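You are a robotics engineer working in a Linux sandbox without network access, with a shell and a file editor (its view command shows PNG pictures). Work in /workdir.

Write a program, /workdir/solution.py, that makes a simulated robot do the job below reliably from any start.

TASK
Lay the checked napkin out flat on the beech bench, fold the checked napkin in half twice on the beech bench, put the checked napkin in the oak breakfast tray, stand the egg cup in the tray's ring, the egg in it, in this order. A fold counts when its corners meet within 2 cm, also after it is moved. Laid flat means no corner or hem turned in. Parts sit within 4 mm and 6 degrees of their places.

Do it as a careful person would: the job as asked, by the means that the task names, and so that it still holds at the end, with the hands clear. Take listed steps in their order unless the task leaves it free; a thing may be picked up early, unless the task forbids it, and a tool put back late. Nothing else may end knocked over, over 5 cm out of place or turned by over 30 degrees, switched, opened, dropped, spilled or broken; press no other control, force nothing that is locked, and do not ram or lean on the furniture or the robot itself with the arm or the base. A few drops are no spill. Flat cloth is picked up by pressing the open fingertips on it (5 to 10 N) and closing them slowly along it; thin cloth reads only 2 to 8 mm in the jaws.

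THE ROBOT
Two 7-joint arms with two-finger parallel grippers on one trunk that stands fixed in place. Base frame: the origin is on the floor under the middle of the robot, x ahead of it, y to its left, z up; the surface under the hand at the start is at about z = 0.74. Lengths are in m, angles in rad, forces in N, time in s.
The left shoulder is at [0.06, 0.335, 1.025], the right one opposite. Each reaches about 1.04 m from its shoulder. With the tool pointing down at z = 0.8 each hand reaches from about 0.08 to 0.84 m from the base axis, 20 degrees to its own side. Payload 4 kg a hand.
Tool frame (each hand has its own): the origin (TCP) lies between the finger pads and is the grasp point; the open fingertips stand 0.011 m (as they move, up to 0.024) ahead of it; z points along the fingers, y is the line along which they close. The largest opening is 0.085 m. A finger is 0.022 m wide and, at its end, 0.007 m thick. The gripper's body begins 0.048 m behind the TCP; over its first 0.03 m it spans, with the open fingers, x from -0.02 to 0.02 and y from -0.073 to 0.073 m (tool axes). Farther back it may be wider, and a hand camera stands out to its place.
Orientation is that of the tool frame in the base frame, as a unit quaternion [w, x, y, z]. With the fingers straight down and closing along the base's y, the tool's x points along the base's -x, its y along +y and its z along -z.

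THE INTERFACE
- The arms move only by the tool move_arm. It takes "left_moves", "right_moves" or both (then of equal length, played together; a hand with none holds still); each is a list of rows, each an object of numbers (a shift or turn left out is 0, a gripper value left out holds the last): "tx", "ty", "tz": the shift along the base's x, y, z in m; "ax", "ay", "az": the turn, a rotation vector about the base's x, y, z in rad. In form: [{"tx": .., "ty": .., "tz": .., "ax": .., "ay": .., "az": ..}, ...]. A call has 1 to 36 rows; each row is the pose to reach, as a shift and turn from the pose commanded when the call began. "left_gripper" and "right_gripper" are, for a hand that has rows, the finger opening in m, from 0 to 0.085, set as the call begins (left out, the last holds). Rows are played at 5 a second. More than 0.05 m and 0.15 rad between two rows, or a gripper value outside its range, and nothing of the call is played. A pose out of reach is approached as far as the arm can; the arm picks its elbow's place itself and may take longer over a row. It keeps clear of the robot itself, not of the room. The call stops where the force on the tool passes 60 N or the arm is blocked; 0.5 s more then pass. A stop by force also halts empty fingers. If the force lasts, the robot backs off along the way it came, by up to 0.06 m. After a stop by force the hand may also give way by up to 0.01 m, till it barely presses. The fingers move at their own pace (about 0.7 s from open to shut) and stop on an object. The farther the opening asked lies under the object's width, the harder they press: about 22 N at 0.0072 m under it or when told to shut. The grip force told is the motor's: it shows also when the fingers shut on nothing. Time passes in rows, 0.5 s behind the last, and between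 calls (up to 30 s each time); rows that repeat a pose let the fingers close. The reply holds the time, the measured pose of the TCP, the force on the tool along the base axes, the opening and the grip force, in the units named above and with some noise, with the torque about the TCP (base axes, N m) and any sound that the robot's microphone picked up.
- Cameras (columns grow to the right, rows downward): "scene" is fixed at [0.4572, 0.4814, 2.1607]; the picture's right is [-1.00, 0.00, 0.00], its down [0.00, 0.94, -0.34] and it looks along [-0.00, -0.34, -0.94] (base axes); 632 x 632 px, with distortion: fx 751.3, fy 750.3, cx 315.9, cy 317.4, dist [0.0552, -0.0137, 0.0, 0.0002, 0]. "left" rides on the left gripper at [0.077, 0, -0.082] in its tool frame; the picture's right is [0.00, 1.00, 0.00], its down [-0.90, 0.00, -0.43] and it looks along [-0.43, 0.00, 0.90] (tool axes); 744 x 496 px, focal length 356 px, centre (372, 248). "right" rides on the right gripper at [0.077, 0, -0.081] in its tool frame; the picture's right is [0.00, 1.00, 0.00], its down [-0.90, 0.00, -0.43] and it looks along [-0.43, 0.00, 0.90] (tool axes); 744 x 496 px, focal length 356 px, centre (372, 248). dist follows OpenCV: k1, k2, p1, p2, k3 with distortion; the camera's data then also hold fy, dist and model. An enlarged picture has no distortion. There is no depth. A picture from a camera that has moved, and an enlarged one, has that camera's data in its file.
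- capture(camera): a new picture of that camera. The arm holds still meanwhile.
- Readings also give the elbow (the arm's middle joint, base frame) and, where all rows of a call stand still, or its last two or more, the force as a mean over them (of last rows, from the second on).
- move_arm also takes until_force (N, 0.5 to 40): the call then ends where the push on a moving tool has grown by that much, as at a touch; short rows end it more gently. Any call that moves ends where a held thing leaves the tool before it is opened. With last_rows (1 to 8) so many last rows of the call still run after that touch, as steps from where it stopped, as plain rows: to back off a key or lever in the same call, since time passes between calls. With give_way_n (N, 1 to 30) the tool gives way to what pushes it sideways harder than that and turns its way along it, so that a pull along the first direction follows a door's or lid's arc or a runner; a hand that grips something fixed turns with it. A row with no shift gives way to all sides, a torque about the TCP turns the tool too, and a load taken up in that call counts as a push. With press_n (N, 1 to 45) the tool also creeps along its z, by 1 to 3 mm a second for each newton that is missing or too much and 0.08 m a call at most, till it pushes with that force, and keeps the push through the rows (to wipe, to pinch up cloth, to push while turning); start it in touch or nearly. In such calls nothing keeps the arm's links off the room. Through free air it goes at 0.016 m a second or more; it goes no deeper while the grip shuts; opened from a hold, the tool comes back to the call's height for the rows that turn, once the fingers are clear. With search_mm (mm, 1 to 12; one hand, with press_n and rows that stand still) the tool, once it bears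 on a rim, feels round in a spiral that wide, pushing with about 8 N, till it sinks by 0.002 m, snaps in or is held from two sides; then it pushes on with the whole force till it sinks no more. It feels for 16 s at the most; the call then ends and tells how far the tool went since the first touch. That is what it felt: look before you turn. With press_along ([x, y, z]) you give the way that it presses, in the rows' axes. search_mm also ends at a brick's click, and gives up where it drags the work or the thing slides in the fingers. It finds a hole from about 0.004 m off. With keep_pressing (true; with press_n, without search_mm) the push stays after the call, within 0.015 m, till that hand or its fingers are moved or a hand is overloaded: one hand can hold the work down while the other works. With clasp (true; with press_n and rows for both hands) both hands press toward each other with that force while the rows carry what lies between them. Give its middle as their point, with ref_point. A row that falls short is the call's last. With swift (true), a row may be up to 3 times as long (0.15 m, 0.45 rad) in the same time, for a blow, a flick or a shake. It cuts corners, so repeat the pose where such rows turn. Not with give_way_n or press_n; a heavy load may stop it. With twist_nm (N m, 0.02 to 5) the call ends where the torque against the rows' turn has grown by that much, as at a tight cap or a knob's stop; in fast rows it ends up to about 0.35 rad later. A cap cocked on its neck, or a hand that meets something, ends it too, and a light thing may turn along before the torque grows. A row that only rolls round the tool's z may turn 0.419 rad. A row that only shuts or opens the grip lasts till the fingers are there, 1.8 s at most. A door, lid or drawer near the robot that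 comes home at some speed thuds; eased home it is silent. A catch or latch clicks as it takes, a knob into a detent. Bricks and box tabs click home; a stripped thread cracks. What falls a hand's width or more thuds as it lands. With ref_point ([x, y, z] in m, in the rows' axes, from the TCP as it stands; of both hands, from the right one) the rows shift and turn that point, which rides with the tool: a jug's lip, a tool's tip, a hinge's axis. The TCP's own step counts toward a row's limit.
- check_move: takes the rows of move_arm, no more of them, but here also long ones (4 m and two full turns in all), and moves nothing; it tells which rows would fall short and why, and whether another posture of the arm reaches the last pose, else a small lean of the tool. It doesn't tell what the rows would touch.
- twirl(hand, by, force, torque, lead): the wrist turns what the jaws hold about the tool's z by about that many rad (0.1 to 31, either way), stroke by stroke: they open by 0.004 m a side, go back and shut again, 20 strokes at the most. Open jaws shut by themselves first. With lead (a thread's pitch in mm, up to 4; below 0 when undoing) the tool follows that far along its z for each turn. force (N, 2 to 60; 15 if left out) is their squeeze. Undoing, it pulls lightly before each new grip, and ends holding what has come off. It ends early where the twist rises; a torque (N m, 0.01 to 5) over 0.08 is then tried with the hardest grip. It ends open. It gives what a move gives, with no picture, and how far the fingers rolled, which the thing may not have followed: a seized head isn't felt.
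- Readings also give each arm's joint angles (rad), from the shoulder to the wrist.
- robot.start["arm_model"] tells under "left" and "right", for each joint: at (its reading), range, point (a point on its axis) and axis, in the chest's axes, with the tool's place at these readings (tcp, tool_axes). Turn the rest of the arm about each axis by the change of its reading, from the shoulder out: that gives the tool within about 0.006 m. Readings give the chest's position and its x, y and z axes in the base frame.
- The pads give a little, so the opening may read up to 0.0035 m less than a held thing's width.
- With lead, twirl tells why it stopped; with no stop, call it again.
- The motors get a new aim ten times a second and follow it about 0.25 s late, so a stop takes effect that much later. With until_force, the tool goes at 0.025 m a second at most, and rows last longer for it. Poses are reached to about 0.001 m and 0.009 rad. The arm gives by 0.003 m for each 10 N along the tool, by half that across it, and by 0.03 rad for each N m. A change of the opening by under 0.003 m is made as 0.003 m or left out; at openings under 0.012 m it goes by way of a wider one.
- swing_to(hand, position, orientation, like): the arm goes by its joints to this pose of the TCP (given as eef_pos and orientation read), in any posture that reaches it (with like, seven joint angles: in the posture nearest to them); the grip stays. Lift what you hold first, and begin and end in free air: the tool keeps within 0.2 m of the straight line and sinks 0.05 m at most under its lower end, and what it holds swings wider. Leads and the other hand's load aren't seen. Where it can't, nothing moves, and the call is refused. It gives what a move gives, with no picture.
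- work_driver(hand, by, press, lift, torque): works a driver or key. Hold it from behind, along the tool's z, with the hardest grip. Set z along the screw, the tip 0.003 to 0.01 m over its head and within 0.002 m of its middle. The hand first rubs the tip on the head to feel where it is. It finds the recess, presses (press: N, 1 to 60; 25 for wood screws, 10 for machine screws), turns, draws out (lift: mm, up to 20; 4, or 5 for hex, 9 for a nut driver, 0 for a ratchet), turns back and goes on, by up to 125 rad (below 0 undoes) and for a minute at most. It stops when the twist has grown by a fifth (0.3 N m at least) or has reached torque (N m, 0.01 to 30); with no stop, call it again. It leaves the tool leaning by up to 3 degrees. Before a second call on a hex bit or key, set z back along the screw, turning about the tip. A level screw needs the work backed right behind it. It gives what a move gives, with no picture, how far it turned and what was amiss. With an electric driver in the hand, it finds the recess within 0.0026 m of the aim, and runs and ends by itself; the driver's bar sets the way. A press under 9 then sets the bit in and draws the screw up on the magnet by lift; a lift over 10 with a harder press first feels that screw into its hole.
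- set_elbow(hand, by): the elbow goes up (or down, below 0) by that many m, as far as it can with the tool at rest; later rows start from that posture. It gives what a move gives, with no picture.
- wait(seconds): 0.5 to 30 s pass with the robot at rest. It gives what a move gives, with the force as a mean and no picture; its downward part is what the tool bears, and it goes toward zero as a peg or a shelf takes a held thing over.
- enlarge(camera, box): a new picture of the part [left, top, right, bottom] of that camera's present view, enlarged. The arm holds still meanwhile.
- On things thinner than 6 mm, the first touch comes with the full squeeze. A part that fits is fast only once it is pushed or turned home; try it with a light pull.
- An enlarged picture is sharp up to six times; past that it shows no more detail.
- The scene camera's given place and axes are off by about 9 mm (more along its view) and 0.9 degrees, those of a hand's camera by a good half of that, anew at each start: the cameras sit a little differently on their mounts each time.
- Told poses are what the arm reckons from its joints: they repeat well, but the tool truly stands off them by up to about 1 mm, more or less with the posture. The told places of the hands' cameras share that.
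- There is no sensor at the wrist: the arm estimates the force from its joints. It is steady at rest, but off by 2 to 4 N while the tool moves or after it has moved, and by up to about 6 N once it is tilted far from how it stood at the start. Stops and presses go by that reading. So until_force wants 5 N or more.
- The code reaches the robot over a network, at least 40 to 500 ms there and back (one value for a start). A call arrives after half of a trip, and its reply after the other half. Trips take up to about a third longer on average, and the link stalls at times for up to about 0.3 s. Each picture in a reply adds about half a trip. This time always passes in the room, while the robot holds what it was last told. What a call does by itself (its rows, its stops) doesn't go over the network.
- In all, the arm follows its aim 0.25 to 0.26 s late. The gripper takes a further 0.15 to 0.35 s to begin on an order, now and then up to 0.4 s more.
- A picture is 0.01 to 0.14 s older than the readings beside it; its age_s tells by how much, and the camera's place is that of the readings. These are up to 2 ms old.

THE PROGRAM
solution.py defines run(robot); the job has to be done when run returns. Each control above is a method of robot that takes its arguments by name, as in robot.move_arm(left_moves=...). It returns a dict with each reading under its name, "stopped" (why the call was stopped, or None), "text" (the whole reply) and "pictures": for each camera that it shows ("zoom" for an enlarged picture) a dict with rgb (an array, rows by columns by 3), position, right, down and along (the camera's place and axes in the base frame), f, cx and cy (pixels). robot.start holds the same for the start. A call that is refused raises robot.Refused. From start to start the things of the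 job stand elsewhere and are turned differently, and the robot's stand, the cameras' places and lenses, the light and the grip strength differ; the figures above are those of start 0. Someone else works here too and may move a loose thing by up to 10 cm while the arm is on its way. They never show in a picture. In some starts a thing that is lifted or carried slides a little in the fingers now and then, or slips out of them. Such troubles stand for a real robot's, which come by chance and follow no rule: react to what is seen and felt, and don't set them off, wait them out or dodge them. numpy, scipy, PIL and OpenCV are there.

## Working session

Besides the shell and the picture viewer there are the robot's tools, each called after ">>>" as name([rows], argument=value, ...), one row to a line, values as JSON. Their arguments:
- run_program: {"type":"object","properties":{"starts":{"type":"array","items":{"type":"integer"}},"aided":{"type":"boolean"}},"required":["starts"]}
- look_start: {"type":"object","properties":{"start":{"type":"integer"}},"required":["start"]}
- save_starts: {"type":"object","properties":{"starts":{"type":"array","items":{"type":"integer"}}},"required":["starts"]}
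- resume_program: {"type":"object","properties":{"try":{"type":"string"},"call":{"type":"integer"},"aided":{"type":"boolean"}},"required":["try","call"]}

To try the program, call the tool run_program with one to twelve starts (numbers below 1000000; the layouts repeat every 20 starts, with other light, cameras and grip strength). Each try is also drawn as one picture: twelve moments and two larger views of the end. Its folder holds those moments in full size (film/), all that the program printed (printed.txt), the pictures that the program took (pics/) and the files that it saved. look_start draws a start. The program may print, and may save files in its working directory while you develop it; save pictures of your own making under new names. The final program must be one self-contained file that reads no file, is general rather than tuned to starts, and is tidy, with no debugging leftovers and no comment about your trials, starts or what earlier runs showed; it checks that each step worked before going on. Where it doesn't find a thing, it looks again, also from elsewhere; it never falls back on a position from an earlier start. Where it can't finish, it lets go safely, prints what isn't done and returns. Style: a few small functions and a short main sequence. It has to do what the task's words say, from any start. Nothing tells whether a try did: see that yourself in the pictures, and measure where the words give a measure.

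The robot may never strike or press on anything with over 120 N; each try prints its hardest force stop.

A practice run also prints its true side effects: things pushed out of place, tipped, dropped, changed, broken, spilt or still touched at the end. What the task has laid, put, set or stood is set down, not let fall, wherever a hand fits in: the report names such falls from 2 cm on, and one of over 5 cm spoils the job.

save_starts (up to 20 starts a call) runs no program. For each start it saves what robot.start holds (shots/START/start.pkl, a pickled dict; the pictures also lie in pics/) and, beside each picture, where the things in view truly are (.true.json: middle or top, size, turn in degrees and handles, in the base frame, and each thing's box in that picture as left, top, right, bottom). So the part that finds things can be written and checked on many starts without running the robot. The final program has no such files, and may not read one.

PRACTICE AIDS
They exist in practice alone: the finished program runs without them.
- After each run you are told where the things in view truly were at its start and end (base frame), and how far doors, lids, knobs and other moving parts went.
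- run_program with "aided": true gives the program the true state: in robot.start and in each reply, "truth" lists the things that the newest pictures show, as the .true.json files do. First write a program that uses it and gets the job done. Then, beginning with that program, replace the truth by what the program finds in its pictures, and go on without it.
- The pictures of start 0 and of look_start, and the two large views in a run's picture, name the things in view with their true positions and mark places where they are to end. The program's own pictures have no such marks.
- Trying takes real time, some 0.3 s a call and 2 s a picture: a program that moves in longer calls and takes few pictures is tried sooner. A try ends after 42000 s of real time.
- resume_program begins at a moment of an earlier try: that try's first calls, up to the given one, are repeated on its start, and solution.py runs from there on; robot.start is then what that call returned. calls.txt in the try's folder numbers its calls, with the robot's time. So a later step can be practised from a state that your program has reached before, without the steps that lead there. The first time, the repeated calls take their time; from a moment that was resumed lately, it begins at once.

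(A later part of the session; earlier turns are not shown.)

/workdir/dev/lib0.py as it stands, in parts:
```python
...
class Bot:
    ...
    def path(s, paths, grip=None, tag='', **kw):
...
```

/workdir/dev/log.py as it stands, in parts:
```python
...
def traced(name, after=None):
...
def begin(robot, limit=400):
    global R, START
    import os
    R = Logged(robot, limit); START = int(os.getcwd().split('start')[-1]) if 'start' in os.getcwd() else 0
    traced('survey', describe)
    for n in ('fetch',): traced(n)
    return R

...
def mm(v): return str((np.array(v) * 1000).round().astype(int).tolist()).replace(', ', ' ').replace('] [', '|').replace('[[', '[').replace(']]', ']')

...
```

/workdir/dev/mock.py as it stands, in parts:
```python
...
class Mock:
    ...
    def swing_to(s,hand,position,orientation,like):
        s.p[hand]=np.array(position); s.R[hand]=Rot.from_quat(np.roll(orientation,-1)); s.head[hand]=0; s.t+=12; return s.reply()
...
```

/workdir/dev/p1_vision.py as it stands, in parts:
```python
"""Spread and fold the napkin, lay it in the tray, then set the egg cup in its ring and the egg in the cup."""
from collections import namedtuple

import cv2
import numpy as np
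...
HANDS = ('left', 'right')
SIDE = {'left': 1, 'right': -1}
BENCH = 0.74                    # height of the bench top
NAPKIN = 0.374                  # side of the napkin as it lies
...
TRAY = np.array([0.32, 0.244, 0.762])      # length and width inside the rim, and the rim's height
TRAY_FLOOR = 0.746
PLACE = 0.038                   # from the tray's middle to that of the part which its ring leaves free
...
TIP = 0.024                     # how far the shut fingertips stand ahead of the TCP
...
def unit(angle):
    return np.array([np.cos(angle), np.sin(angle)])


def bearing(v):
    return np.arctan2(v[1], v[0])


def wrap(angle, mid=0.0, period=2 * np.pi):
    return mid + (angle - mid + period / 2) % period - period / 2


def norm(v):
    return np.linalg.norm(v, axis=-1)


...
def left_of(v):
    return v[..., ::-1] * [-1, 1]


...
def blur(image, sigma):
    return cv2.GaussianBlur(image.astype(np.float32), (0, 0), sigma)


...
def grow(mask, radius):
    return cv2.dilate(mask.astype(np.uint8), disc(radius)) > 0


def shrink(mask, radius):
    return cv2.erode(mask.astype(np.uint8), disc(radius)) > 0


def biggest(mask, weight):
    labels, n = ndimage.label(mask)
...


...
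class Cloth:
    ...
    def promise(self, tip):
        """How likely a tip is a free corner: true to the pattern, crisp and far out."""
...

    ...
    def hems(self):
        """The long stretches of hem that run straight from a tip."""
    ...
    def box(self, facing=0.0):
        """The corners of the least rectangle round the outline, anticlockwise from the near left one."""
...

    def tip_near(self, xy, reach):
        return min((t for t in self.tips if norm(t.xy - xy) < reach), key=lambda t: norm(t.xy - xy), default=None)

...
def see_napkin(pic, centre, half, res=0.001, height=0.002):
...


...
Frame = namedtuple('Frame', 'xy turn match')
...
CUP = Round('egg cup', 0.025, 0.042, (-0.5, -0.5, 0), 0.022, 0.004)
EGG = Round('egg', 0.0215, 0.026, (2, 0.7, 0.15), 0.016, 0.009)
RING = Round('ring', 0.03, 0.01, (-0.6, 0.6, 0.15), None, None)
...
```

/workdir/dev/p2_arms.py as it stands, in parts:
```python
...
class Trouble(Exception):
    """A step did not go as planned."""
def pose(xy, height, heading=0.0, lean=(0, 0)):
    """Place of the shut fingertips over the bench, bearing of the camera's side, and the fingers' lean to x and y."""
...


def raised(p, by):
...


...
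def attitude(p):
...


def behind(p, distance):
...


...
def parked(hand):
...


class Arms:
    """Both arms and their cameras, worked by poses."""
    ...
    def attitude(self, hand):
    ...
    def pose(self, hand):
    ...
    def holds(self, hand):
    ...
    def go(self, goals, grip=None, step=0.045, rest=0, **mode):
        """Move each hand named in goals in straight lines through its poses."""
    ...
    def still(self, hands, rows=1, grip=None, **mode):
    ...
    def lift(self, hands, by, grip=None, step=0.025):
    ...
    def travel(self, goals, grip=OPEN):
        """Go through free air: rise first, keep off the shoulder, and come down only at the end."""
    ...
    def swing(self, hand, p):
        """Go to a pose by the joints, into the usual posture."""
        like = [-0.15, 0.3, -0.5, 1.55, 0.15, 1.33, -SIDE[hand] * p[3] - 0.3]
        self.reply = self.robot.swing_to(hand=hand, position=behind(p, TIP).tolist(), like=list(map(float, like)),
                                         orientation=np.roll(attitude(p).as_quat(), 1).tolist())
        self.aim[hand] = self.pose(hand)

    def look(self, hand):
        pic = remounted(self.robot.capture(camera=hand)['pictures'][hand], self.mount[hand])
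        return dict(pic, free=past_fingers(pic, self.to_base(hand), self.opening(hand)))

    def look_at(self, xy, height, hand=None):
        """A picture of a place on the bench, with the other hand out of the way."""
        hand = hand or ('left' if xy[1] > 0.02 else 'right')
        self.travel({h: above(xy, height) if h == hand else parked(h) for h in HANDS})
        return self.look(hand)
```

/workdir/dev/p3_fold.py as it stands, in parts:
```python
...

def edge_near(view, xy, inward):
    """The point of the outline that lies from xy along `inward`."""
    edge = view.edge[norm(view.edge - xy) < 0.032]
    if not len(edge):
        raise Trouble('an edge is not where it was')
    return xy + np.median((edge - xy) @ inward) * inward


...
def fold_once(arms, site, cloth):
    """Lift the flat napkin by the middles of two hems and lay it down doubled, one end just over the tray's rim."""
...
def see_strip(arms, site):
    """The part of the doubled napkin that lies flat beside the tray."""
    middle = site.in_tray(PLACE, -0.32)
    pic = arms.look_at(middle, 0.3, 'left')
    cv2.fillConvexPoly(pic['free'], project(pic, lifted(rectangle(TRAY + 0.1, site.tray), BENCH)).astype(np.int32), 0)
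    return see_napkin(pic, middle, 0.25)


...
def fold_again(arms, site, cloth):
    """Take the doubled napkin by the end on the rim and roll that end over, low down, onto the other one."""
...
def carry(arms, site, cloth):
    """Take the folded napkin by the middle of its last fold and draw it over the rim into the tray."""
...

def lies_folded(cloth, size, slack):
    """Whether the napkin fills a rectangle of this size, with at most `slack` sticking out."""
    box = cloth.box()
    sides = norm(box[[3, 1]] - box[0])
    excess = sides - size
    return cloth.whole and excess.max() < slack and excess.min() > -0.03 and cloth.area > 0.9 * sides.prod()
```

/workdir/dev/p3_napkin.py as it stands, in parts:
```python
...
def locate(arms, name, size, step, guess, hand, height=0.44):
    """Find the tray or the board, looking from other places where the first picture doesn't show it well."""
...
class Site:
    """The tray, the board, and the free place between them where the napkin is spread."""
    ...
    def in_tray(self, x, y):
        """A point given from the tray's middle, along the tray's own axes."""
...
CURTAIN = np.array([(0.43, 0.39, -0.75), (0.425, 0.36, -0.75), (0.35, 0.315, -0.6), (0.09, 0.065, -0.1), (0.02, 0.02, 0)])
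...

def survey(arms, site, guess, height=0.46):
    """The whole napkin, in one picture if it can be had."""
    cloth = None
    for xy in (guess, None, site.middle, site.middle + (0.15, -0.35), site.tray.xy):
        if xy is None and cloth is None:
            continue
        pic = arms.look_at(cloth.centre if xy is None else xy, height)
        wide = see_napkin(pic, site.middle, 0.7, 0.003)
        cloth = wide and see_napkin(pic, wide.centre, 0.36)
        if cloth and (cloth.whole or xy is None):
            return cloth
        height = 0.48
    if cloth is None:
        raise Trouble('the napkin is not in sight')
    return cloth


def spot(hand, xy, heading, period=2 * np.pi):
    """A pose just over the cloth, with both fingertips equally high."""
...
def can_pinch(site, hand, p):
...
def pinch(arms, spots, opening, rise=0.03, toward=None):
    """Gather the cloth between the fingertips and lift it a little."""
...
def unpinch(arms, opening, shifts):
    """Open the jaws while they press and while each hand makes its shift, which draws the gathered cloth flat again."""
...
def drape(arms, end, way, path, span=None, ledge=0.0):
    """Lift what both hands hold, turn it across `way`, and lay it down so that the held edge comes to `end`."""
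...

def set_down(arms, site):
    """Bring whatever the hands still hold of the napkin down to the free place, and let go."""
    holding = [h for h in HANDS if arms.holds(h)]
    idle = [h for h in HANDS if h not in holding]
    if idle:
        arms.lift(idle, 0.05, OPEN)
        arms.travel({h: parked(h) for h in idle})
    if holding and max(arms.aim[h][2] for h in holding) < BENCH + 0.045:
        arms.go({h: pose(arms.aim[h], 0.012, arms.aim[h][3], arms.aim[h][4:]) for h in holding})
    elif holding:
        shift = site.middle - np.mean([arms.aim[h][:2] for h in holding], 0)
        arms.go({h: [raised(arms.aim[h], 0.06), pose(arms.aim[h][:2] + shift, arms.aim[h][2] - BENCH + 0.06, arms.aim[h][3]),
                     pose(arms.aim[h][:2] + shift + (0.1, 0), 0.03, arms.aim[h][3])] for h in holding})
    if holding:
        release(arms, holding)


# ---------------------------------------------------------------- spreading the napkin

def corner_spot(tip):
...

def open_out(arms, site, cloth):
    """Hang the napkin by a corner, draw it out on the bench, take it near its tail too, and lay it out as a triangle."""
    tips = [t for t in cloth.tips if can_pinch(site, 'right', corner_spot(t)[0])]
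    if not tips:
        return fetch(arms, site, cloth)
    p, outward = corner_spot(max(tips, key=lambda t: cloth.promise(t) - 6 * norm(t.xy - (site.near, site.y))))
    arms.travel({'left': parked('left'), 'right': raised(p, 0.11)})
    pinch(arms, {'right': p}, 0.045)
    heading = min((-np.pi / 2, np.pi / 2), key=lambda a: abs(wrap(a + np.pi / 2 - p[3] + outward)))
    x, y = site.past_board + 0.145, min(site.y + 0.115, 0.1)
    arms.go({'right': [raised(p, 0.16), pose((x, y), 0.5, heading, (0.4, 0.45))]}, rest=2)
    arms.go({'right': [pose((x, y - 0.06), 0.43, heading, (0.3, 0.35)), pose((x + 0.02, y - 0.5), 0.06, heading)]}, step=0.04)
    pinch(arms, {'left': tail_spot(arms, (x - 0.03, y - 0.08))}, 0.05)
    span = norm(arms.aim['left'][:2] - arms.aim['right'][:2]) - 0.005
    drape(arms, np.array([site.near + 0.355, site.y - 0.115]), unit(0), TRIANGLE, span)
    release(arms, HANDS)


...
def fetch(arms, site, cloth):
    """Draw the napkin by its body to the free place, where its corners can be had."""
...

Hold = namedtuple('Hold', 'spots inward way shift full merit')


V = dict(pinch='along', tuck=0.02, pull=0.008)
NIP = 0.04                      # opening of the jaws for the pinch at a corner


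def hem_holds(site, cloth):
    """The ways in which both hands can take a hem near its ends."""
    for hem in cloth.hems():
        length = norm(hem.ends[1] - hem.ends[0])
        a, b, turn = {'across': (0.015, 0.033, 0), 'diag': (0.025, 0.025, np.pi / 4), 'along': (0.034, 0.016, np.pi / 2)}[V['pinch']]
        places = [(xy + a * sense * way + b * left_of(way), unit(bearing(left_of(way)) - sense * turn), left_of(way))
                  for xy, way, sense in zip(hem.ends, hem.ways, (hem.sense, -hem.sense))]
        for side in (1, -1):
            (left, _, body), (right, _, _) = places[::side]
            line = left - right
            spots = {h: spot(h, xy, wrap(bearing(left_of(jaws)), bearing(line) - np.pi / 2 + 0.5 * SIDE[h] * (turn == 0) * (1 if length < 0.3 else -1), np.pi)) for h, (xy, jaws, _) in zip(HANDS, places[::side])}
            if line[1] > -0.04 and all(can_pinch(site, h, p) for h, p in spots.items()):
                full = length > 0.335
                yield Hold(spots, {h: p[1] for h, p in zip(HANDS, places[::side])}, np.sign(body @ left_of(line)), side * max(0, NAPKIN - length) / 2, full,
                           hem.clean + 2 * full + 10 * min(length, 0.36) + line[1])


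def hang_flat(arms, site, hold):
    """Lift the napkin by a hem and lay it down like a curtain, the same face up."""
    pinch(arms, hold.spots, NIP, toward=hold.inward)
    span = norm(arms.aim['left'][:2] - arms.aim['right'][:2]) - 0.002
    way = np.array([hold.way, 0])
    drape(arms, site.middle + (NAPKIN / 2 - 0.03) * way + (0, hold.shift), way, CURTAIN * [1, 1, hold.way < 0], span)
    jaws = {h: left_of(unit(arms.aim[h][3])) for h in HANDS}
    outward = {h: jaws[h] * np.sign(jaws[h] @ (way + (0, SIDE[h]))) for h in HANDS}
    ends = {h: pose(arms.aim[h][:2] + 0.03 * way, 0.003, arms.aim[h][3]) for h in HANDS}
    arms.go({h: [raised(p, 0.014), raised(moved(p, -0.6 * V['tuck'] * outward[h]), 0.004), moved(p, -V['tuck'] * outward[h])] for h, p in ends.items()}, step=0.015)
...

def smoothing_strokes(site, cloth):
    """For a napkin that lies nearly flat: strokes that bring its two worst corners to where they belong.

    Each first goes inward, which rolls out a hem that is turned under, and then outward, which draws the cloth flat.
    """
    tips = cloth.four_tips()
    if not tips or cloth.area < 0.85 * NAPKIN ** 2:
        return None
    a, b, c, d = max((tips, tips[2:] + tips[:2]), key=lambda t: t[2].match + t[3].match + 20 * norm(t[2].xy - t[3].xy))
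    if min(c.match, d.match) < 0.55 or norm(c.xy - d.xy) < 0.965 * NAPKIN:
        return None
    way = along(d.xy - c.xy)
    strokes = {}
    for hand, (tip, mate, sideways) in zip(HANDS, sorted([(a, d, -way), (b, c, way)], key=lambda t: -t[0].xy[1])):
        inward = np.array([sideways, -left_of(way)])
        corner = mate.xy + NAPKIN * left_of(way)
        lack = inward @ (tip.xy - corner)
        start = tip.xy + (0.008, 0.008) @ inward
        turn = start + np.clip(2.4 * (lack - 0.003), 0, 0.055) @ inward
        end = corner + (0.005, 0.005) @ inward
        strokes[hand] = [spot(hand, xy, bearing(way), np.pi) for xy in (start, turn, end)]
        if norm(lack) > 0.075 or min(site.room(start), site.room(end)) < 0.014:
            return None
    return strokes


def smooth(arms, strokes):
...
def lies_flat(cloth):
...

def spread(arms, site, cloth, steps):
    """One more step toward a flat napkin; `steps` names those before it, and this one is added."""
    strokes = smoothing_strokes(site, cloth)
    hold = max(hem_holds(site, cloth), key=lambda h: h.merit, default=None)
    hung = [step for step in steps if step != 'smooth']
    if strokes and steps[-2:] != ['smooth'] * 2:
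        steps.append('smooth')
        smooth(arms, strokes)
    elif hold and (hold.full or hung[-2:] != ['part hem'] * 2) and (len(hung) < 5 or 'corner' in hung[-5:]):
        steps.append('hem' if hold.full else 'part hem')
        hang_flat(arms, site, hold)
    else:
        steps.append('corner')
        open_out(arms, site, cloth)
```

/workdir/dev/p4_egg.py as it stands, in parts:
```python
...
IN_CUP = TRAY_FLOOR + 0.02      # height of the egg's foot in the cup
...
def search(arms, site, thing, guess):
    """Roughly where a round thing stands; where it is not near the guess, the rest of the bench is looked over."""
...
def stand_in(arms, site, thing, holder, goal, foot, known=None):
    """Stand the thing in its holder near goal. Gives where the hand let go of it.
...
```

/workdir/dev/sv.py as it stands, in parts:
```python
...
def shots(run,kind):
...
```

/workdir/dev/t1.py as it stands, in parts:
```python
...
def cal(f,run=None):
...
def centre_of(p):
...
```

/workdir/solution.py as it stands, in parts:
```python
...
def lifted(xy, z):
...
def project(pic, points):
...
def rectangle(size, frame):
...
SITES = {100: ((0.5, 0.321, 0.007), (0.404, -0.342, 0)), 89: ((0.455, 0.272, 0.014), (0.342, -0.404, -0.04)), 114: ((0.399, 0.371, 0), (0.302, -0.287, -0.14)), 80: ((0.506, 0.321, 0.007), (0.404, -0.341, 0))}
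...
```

View /tmp/a.png

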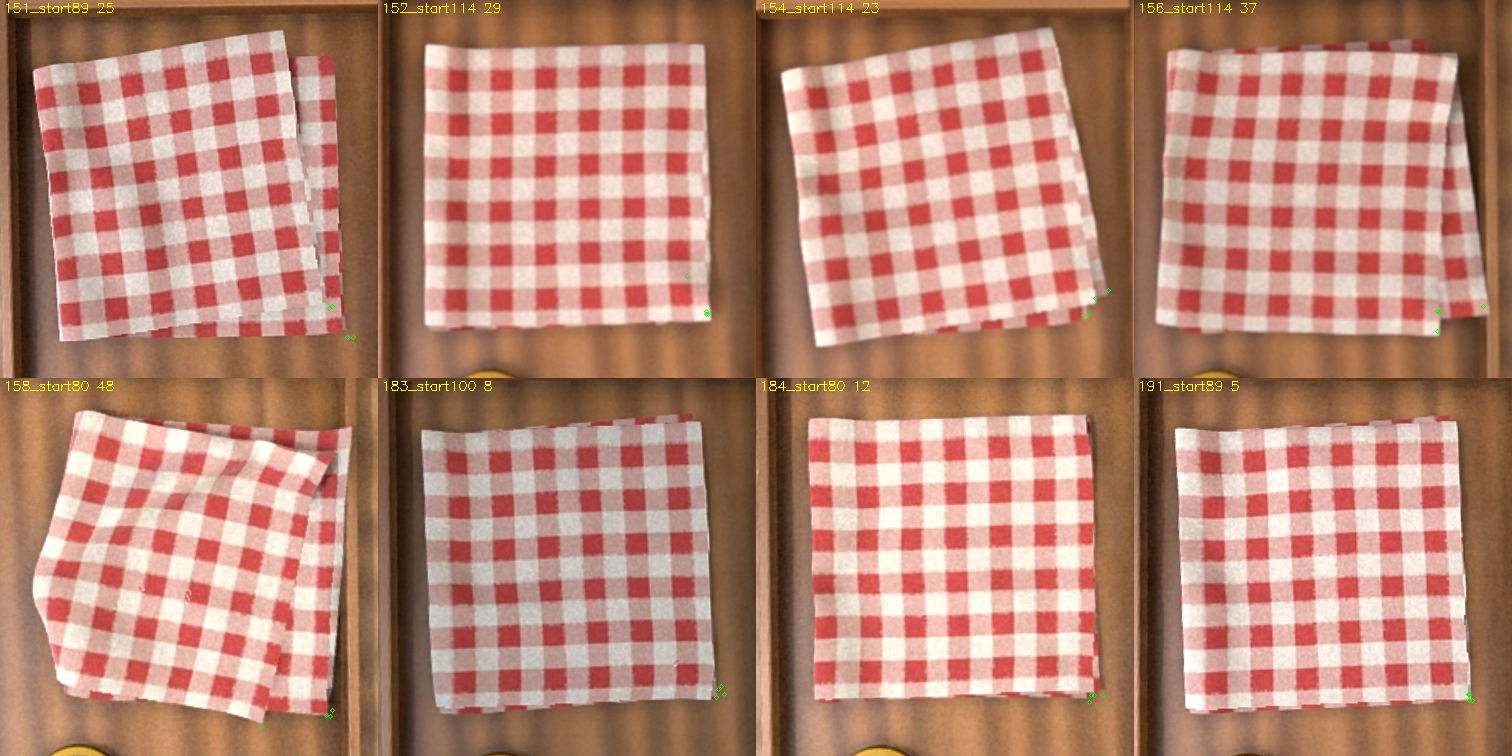

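```bash
cd /workdir; cat > dev/t8.py <<'E'
import sys; sys.path.insert(0,'/workdir/dev')
from sv import *
def extent(cloth):
    top = cloth.top
    redder = top.red - top.tan
    white, red = np.percentile(redder[shrink(cloth.mask, 10)], (10, 90))
    dyed = biggest(grow(shrink(cloth.mask & (redder > white + 0.17 * (red - white)), 1.5), 1.5), cloth.mask)
    xy = top.xy(np.argwhere(grow(shrink(cloth.mask & (redder > white + 0.17 * (red - white)), 1.5), 1.5)))
    gx, gy = np.gradient(blur(cloth.dye, 2))
    turn = np.angle(np.sum(((gx + 1j * gy) ** 4)[shrink(cloth.mask, 25)])) / 4
    return np.ptp(xy @ np.array([unit(turn), left_of(unit(turn))]).T, axis=0), turn
for run in sys.argv[1:]:
  for f,n,K in shots(run,'survey')[-2:]:
    p=cal(f); c=see_napkin(p,centre_of(p),0.2,height=0.008 + 0.006*(K[0,2]>0.7455))
    e,t=extent(c); b=c.box(); s=norm(b[[3,1]]-b[0])
    print(run,n,(e*1000).round(),round(t,2),(s*1000).round(),round(c.area/s.prod(),2),f'{norm(K[:,None]-K).max()*1000:.0f}', end=' || ')
  print()
E
python3 dev/t8.py 151_start89 152_start114 153_start89 154_start114 155_start89 156_start114 157_start100 158_start80 159_start89 160_start114 181_start89 182_start114 183_start100 184_start80 190_start114 191_start89
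```

```text
151_start89 37 [190. 186.] 0.03 [192. 189.] 0.96 11 || 151_start89 51 [204. 207.] 0.16 [202. 207.] 0.9 25 || 
152_start114 37 [187. 188.] 0.01 [191. 191.] 0.96 34 || 152_start114 51 [187. 188.] 0.02 [191. 193.] 0.95 29 || 
153_start89 17 [192. 197.] -0.01 [193. 200.] 0.95 21 || 153_start89 31 [189. 190.] 0.06 [192. 197.] 0.93 5 || 
154_start114 17 [189. 198.] 0.02 [191. 201.] 0.96 32 || 154_start114 31 [196. 196.] 0.18 [196. 198.] 0.93 23 || 
155_start89 17 [192. 195.] -0.01 [193. 198.] 0.96 21 || 155_start89 31 [188. 189.] 0.06 [191. 197.] 0.93 5 || 
156_start114 17 [190. 199.] -0.02 [191. 203.] 0.97 33 || 156_start114 31 [200. 219.] -0.05 [196. 220.] 0.89 37 || 
157_start100 37 [192. 187.] -0.02 [192. 187.] 0.96 9 || 157_start100 51 [216. 209.] -0.3 [211. 211.] 0.83 59 || 
158_start80 37 [191. 185.] -0.04 [189. 185.] 0.96 23 || 158_start80 51 [218. 211.] -0.26 [198. 208.] 0.87 48 || 
159_start89 17 [190. 188.] 0.01 [194. 192.] 0.96 6 || 159_start89 31 [189. 189.] 0.04 [193. 198.] 0.93 5 || 
160_start114 17 [190. 190.] -0.03 [194. 193.] 0.96 20 || 160_start114 31 [188. 190.] 0.05 [191. 196.] 0.95 7 || 
181_start89 20 [188. 191.] 0.02 [194. 191.] 0.96 11 || 181_start89 34 [192. 187.] 0.04 [190. 198.] 0.94 6 || 
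182_start114 20 [190. 194.] -0.02 [192. 196.] 0.96 25 || 182_start114 34 [189. 188.] 0.02 [191. 199.] 0.93 6 || 
183_start100 40 [193. 189.] -0.01 [194. 192.] 0.95 12 || 183_start100 54 [193. 185.] 0.04 [190. 197.] 0.93 8 || 
184_start80 40 [191. 191.] -0.01 [193. 192.] 0.95 18 || 184_start80 54 [189. 189.] 0.03 [196. 205.] 0.88 12 || 
190_start114 21 [185. 187.] 0.02 [194. 194.] 0.94 18 || 190_start114 35 [187. 193.] 0.07 [190. 198.] 0.93 6 || 
191_start89 21 [188. 191.] 0.04 [194. 192.] 0.96 11 || 191_start89 35 [187. 189.] 0.06 [191. 196.] 0.94 5 || 
```

```bash
cd /workdir; python3 - <<'E'
s=open('dev/p1_vision.py').read()
s=s.replace('''    def tip_near(self, xy, reach):''','''    def extent(self):
        """How far the dyed stripes reach along and across those of the top layer."""
        redder = self.top.red - self.top.tan
        white, red = np.percentile(redder[shrink(self.mask, 10)], (10, 90))
        dyed = grow(shrink(self.mask & (redder > white + 0.17 * (red - white)), 1.5), 1.5)
        gx, gy = np.gradient(blur(self.dye, 2))
        way = unit(np.angle(np.sum((gx + 1j * gy)[shrink(self.mask, 25)] ** 4)) / 4)
        return np.ptp(self.top.xy(np.argwhere(dyed)) @ np.array([way, left_of(way)]).T, axis=0)

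    def tip_near(self, xy, reach):''')
open('dev/p1_vision.py','w').write(s)

s=open('dev/p2_arms.py').read()
s=s.replace('''        self.reply = self.robot.swing_to(hand=hand, position=behind(p, TIP).tolist(), like=list(map(float, like)),
                                         orientation=np.roll(attitude(p).as_quat(), 1).tolist())
        self.aim[hand] = self.pose(hand)
''','''        try:
            self.reply = self.robot.swing_to(hand=hand, position=behind(p, TIP).tolist(), like=list(map(float, like)),
                                             orientation=np.roll(attitude(p).as_quat(), 1).tolist())
        except self.robot.Refused as refusal:
            raise Trouble(str(refusal))
        self.aim[hand] = self.pose(hand)

    def park(self, hands):
        """Open these hands and take them out of the way, by the joints where straight lines will not do."""
        for hand in sorted(hands, key=lambda h: -self.aim[h][2]):
            try:
                self.still([hand], 1, max(0.04, self.grip[hand]))
                self.lift([hand], 0.05)
                self.travel({hand: parked(hand)})
            except Trouble:
                self.swing(hand, parked(hand))
''')
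open('dev/p2_arms.py','w').write(s)

s=open('dev/p3_napkin.py').read()
s=s.replace("def survey(arms, site, guess, height=0.46):","def survey(arms, site, guess, height=0.46, level=0.002):").replace("see_napkin(pic, wide.centre, 0.36)","see_napkin(pic, wide.centre, 0.36, height=level)")
a=s.index("def set_down"); b=s.index("# ---------------------------------------------------------------- spreading")
s=s[:a]+'''def set_down(arms, site):
    """Let go of the napkin; a hand that holds it aloft first trails it down on the free place."""
    aloft = [h for h in HANDS if arms.holds(h) and arms.aim[h][2] > BENCH + 0.07][-1:]
    arms.park([h for h in HANDS if h not in aloft])
    for hand in aloft:
        with suppress(Trouble):
            arms.go({hand: [raised(arms.aim[hand], max(0, BENCH + 0.33 - arms.aim[hand][2])),
                            pose(site.middle + (0.14, 0), 0.33, 0, (0.4, 0)), pose(site.middle - (0.14, 0), 0.02)]})
    arms.park(aloft)


'''+s[b:]
s=s.replace('''def open_out(arms, site, cloth):
    """Hang the napkin by a corner, draw it out on the bench, take it near its tail too, and lay it out as a triangle."""
    tips = [t for t in cloth.tips if can_pinch(site, 'right', corner_spot(t)[0])]
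    if not tips:
        return fetch(arms, site, cloth)
    p, outward = corner_spot(max(tips, key=lambda t: cloth.promise(t) - 6 * norm(t.xy - (site.near, site.y))))
''','''def open_out(arms, site, tip):
    """Hang the napkin by a corner, draw it out on the bench, take it near its tail too, and lay it out as a triangle."""
    p, outward = corner_spot(tip)
''')
a=s.index("Hold = namedtuple"); b=s.index("def smoothing_strokes")
s=s[:a]+'''Hold = namedtuple('Hold', 'spots inward way shift full merit')
NIP = 0.04                      # opening of the jaws for the pinch at a hem's end
TUCK = 0.02                     # how far the hands come in as they touch down, so that the corners trail outward


def hem_holds(site, cloth):
    """The ways in which both hands can take a hem near its ends, the jaws shutting along it."""
    for hem in cloth.hems():
        length = norm(hem.ends[1] - hem.ends[0])
        places = [(xy + 0.034 * sense * way + 0.016 * left_of(way), sense * way)
                  for xy, way, sense in zip(hem.ends, hem.ways, (hem.sense, -hem.sense))]
        for side in (1, -1):
            ends = dict(zip(HANDS, places[::side]))
            line = ends['left'][0] - ends['right'][0]
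            spots = {h: spot(h, xy, wrap(bearing(left_of(inward)), bearing(line) - np.pi / 2, np.pi)) for h, (xy, inward) in ends.items()}
            if line[1] > -0.04 and all(can_pinch(site, h, p) for h, p in spots.items()):
                full = length > 0.335
                yield Hold(spots, {h: inward for h, (_, inward) in ends.items()}, -side * hem.sense, side * max(0, NAPKIN - length) / 2, full,
                           hem.clean + 2 * full + 10 * min(length, 0.36) + line[1])


def hang_flat(arms, site, hold):
    """Lift the napkin by a hem and lay it down like a curtain, the same face up."""
    pinch(arms, hold.spots, NIP, toward=hold.inward)
    way, span = np.array([hold.way, 0]), norm(arms.aim['left'][:2] - arms.aim['right'][:2]) - 0.002
    drape(arms, site.middle + (NAPKIN / 2 - 0.03) * way + (0, hold.shift), way, CURTAIN * [1, 1, hold.way < 0], span)
    outward = {h: SIDE[h] * left_of(unit(wrap(arms.aim[h][3], 0, np.pi))) for h in HANDS}
    arms.go({h: [pose(p[:2] + 0.03 * way - share * TUCK * outward[h], height, p[3]) for share, height in ((0, 0.017), (0.6, 0.007), (1, 0.003))]
             for h, p in arms.aim.items()}, step=0.015)
    unpinch(arms, NIP, {h: (NIP / 2 + TUCK + 0.006 + min(abs(hold.shift), 0.012)) * outward[h] + 0.008 * way for h in HANDS})


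'''+s[b:]
a=s.index("def spread(")
s=s[:a]+'''def spread(arms, site, cloth, steps):
    """One more step toward a flat napkin; `steps` names those before it, and this one is added."""
    strokes = smoothing_strokes(site, cloth)
    hold = max(hem_holds(site, cloth), key=lambda h: h.merit, default=None)
    tips = sorted((t for t in cloth.tips if can_pinch(site, 'right', corner_spot(t)[0])),
                  key=lambda t: 6 * norm(t.xy - (site.near, site.y)) - cloth.promise(t))
    hung, misses = [step for step in steps if step not in ('smooth', 'miss')], steps[-6:].count('miss')
    if strokes and hung and steps[-2:] != ['smooth'] * 2 and steps[-1] != 'miss':
        steps.append('smooth')
        smooth(arms, strokes)
    elif hold and steps[-4:].count('miss') < 2 and (hold.full or hung[-2:] != ['part hem'] * 2) and (len(hung) < 6 or 'corner' in hung[-6:]):
        steps.append('hem' if hold.full else 'part hem')
        hang_flat(arms, site, hold)
    elif tips and misses < 3:
        steps.append('corner')
        open_out(arms, site, tips[(steps[-4:] == ['corner', 'miss'] * 2) % len(tips)])
    else:
        steps.append('fetch')
        fetch(arms, site, cloth)


def lay_flat(arms, site):
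    """Spread the napkin until it is seen to lie flat; gives that view of it."""
    steps = []
    for _ in range(40):
        cloth = survey(arms, site, site.middle if steps else np.array([0.6, site.y - 0.3]))
        if steps and lies_flat(cloth):
            return cloth
        try:
            spread(arms, site, cloth, steps)
        except Trouble as trouble:
            print('spreading the napkin:', trouble)
            steps.append('miss')
            set_down(arms, site)
    raise Trouble('the napkin would not lie flat')
'''
open('dev/p3_napkin.py','w').write(s)

s=open('dev/p1_vision.py').read()
s=s.replace("from collections import namedtuple\n","from collections import namedtuple\nfrom contextlib import suppress\n")
open('dev/p1_vision.py','w').write(s)

s=open('dev/p3_fold.py').read()
s=s.replace('''    """The part of the doubled napkin that lies flat beside the tray."""''','''    """The part of the doubled napkin that lies flat beside the tray, if its hems lie on each other."""''')
s=s.replace('''    return see_napkin(pic, middle, 0.25)
''','''    cloth = see_napkin(pic, middle, 0.25, height=0.005)
    if cloth is None or not fills(cloth, (0.175, 0.27), (0.194, 0.325)):
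        raise Trouble('the first fold is not true')
    return cloth
''')
s=s.replace('''def edge_near(''','''def fills(cloth, least, most):
    """Whether the napkin fills a rectangle whose sides lie between these sizes."""
    if cloth.area < 0.9 * np.prod(least):
        return False
    size = cloth.extent()
    print('extent', mm(size), round(cloth.area / size.prod(), 2))
    return (size > least).all() and (size < most).all() and cloth.area > 0.92 * size.prod()


def edge_near(''',1)
a=s.index("def lies_folded")
s=s[:a]+'''def put_in_tray(arms, site):
    """Carry the twice folded napkin into the tray, and see that it lies there as a true square."""
    guess = site.in_tray(PLACE, -0.39)
    for _ in range(3):
        cloth = survey(arms, site, guess, 0.26, 0.008)
        if not fills(cloth, (0.175, 0.175), (0.2, 0.205)):
            raise Trouble('the second fold is not true')
        site.tray, guess = locate(arms, 'tray', TRAY, 0.07, site.tray.xy, 'left', 0.32), cloth.centre
        try:
            carry(arms, site, cloth)
            break
        except Trouble as trouble:
            print('carrying the napkin:', trouble)
            arms.park(HANDS)
    cloth = survey(arms, site, site.in_tray(PLACE, 0), 0.26, 0.014)
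    if norm(cloth.centre - site.in_tray(PLACE, 0)) > 0.03 or not fills(cloth, (0.175, 0.175), (0.198, 0.198)) or cloth.extent().sum() > 0.39:
        raise Trouble('the napkin does not lie folded in the tray')


def serve_napkin(arms, site):
    """Lay the napkin flat, fold it twice and put it in the tray; after a mishap, begin again."""
    for _ in range(5):
        try:
            fold_once(arms, site, lay_flat(arms, site))
            fold_again(arms, site, see_strip(arms, site))
            return put_in_tray(arms, site)
        except Trouble as trouble:
            print('folding the napkin:', trouble)
            set_down(arms, site)
    raise Trouble('the napkin would not fold true')
'''
open('dev/p3_fold.py','w').write(s)
E
cat > dev/p5_main.py <<'E'


# ---------------------------------------------------------------- the job

def run(robot):
    arms = Arms(robot)
    undone = ['the napkin folded in the tray', 'the egg cup in its ring', 'the egg in the cup']
    try:
        serve_napkin(arms, Site(arms))
        undone.pop(0)
        site = Site(arms)
        cup = stand_in(arms, site, CUP, RING, search(arms, site, RING, site.tray.xy), TRAY_FLOOR)
        undone.pop(0)
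        stand_in(arms, site, EGG, CUP, cup, IN_CUP, cup)
    except Trouble as trouble:
        print(f'Stopped, as {trouble}. Not done: ' + ', '.join(undone) + '.')
    with suppress(Trouble):
        arms.park(HANDS)
E
cat > dev/build.sh <<'E'
#!/bin/bash
cd /workdir; cat dev/p1_vision.py dev/p2_arms.py dev/p3_napkin.py dev/p3_fold.py dev/p4_egg.py dev/p5_main.py dev/log.py dev/$1.py > solution.py; python3 -c "import solution"
E
cat > dev/x42.py <<'E'

def pairs(tag):
    k = K(); p = sorted(norm(k[:, None] - k)[np.triu_indices(4, 1)] * 1000)
    print(f'[{R.n}] t={R.t:.0f} {tag}', np.round(p[:2] if p[-1] > 200 else p[-1:]).astype(int).tolist())

def dev(robot, limit):
    begin(robot, limit); g = globals(); f = g['spread']
    def spread(arms, site, cloth, steps):
        try: f(arms, site, cloth, steps)
        finally: print('  ', steps[-1])
    g['spread'] = spread
    traced('see_strip', lambda c: pairs('FOLD1')); traced('put_in_tray', lambda c: pairs('TRAY'))
    traced('locate', lambda fr: R.t > 60 and fr.match < 0.75 and print('match', round(fr.match, 2)))

job = run
def run(robot):
    dev(robot, 620)
    try: job(R)
    except SystemError as e: print('END', e)
E
dev/build.sh x42; python3 - <<'E'
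import sys; sys.path.insert(0,'/workdir'); sys.path.insert(0,'/workdir/dev')
import solution as S, numpy as np, glob
from sv import shots, cal, centre_of
site=S.Site.__new__(S.Site); site.tray=S.Frame(np.array([0.455,0.272]),0.0,1); site.board=S.Frame(np.array([0.342,-0.404]),0,1)
f=shots('192_start89','survey')[0][0]; p=cal(f); c=S.see_napkin(p,centre_of(p),0.3)
for h in S.hem_holds(site,c): print(h.spots['left'][:4].round(2),h.spots['right'][:4].round(2),h.way,h.inward['left'].round(1),round(h.merit,2))
for r in ('183_start100','184_start80','191_start89','190_start114'):
    f=shots(r,'see_strip')[0][0]; p=cal(f); c=S.see_napkin(p,centre_of(p),0.25,height=0.005); print(c.extent())
E
```

```text
[ 0.34 -0.25  0.74  1.58] [ 0.65 -0.26  0.74  1.67] -1 [1. 0.] 7.2
[ 0.33  0.08  0.74 -0.02] [ 0.33 -0.23  0.74 -0.05] -1 [-0. -1.] 7.64
[0.67 0.07 0.74 0.  ] [ 0.67 -0.24  0.74 -0.02] 1 [ 0. -1.] 7.61
[ 0.34 -0.25  0.74  1.58] [ 0.65 -0.26  0.74  1.62] -1 [1. 0.] 7.2
[ 0.65  0.08  0.74 -1.54] [ 0.35  0.09  0.74 -1.58] -1 [-1. -0.] 7.44
[0.35 0.09 0.74 1.57] [0.65 0.08 0.74 1.6 ] 1 [ 1. -0.] 7.46
[ 0.67  0.07  0.74 -0.  ] [ 0.67 -0.24  0.74 -0.02] 1 [-0. -1.] 7.61
[ 0.33  0.08  0.74 -0.02] [ 0.33 -0.23  0.74 -0.07] -1 [-0. -1.] 7.64
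[0.35 0.09 0.74 1.56] [0.65 0.08 0.74 1.6 ] 1 [ 1. -0.] 7.46
[ 0.65  0.08  0.74 -1.54] [ 0.35  0.09  0.74 -1.58] -1 [-1. -0.] 7.44
[0.21286959 0.39213397]
[0.19608976 0.39530013]
[0.20003445 0.381617  ]
[0.22598659 0.4011359 ]
```

```bash
cd /workdir; python3 - <<'E'
import sys; sys.path.insert(0,'/workdir'); sys.path.insert(0,'/workdir/dev')
import solution as S, numpy as np, glob, cv2
from sv import shots, cal, centre_of
for r in ('183_start100','184_start80','191_start89','190_start114','157_start100','158_start80'):
    t=S.SITES[int(r.split('start')[1])][0]; tray=S.Frame(np.array(t[:2]),t[2],1)
    f,n,K=shots(r,'see_strip')[0]; p=cal(f)
    cv2.fillConvexPoly(p['free'], S.project(p, S.lifted(S.rectangle(S.TRAY + 0.1, tray), S.BENCH)).astype(np.int32), 0)
    c=S.see_napkin(p,tray.xy+(0.038,-0.32),0.25,height=0.005); e=c.extent(); b=c.box(); s=S.norm(b[[3,1]]-b[0]); print(r,S.mm(e),round(c.area/e.prod(),2),S.mm(s),round(c.area/s.prod(),2))
E
```

```text
183_start100 [188 295] 0.98 [188 297] 0.98
184_start80 [188 296] 0.98 [187 298] 0.98
191_start89 [190 302] 0.97 [189 302] 0.98
190_start114 [189 300] 0.98 [188 302] 0.98
157_start100 [187 295] 0.99 [188 296] 0.98
158_start80 [191 297] 0.96 [189 297] 0.98
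```

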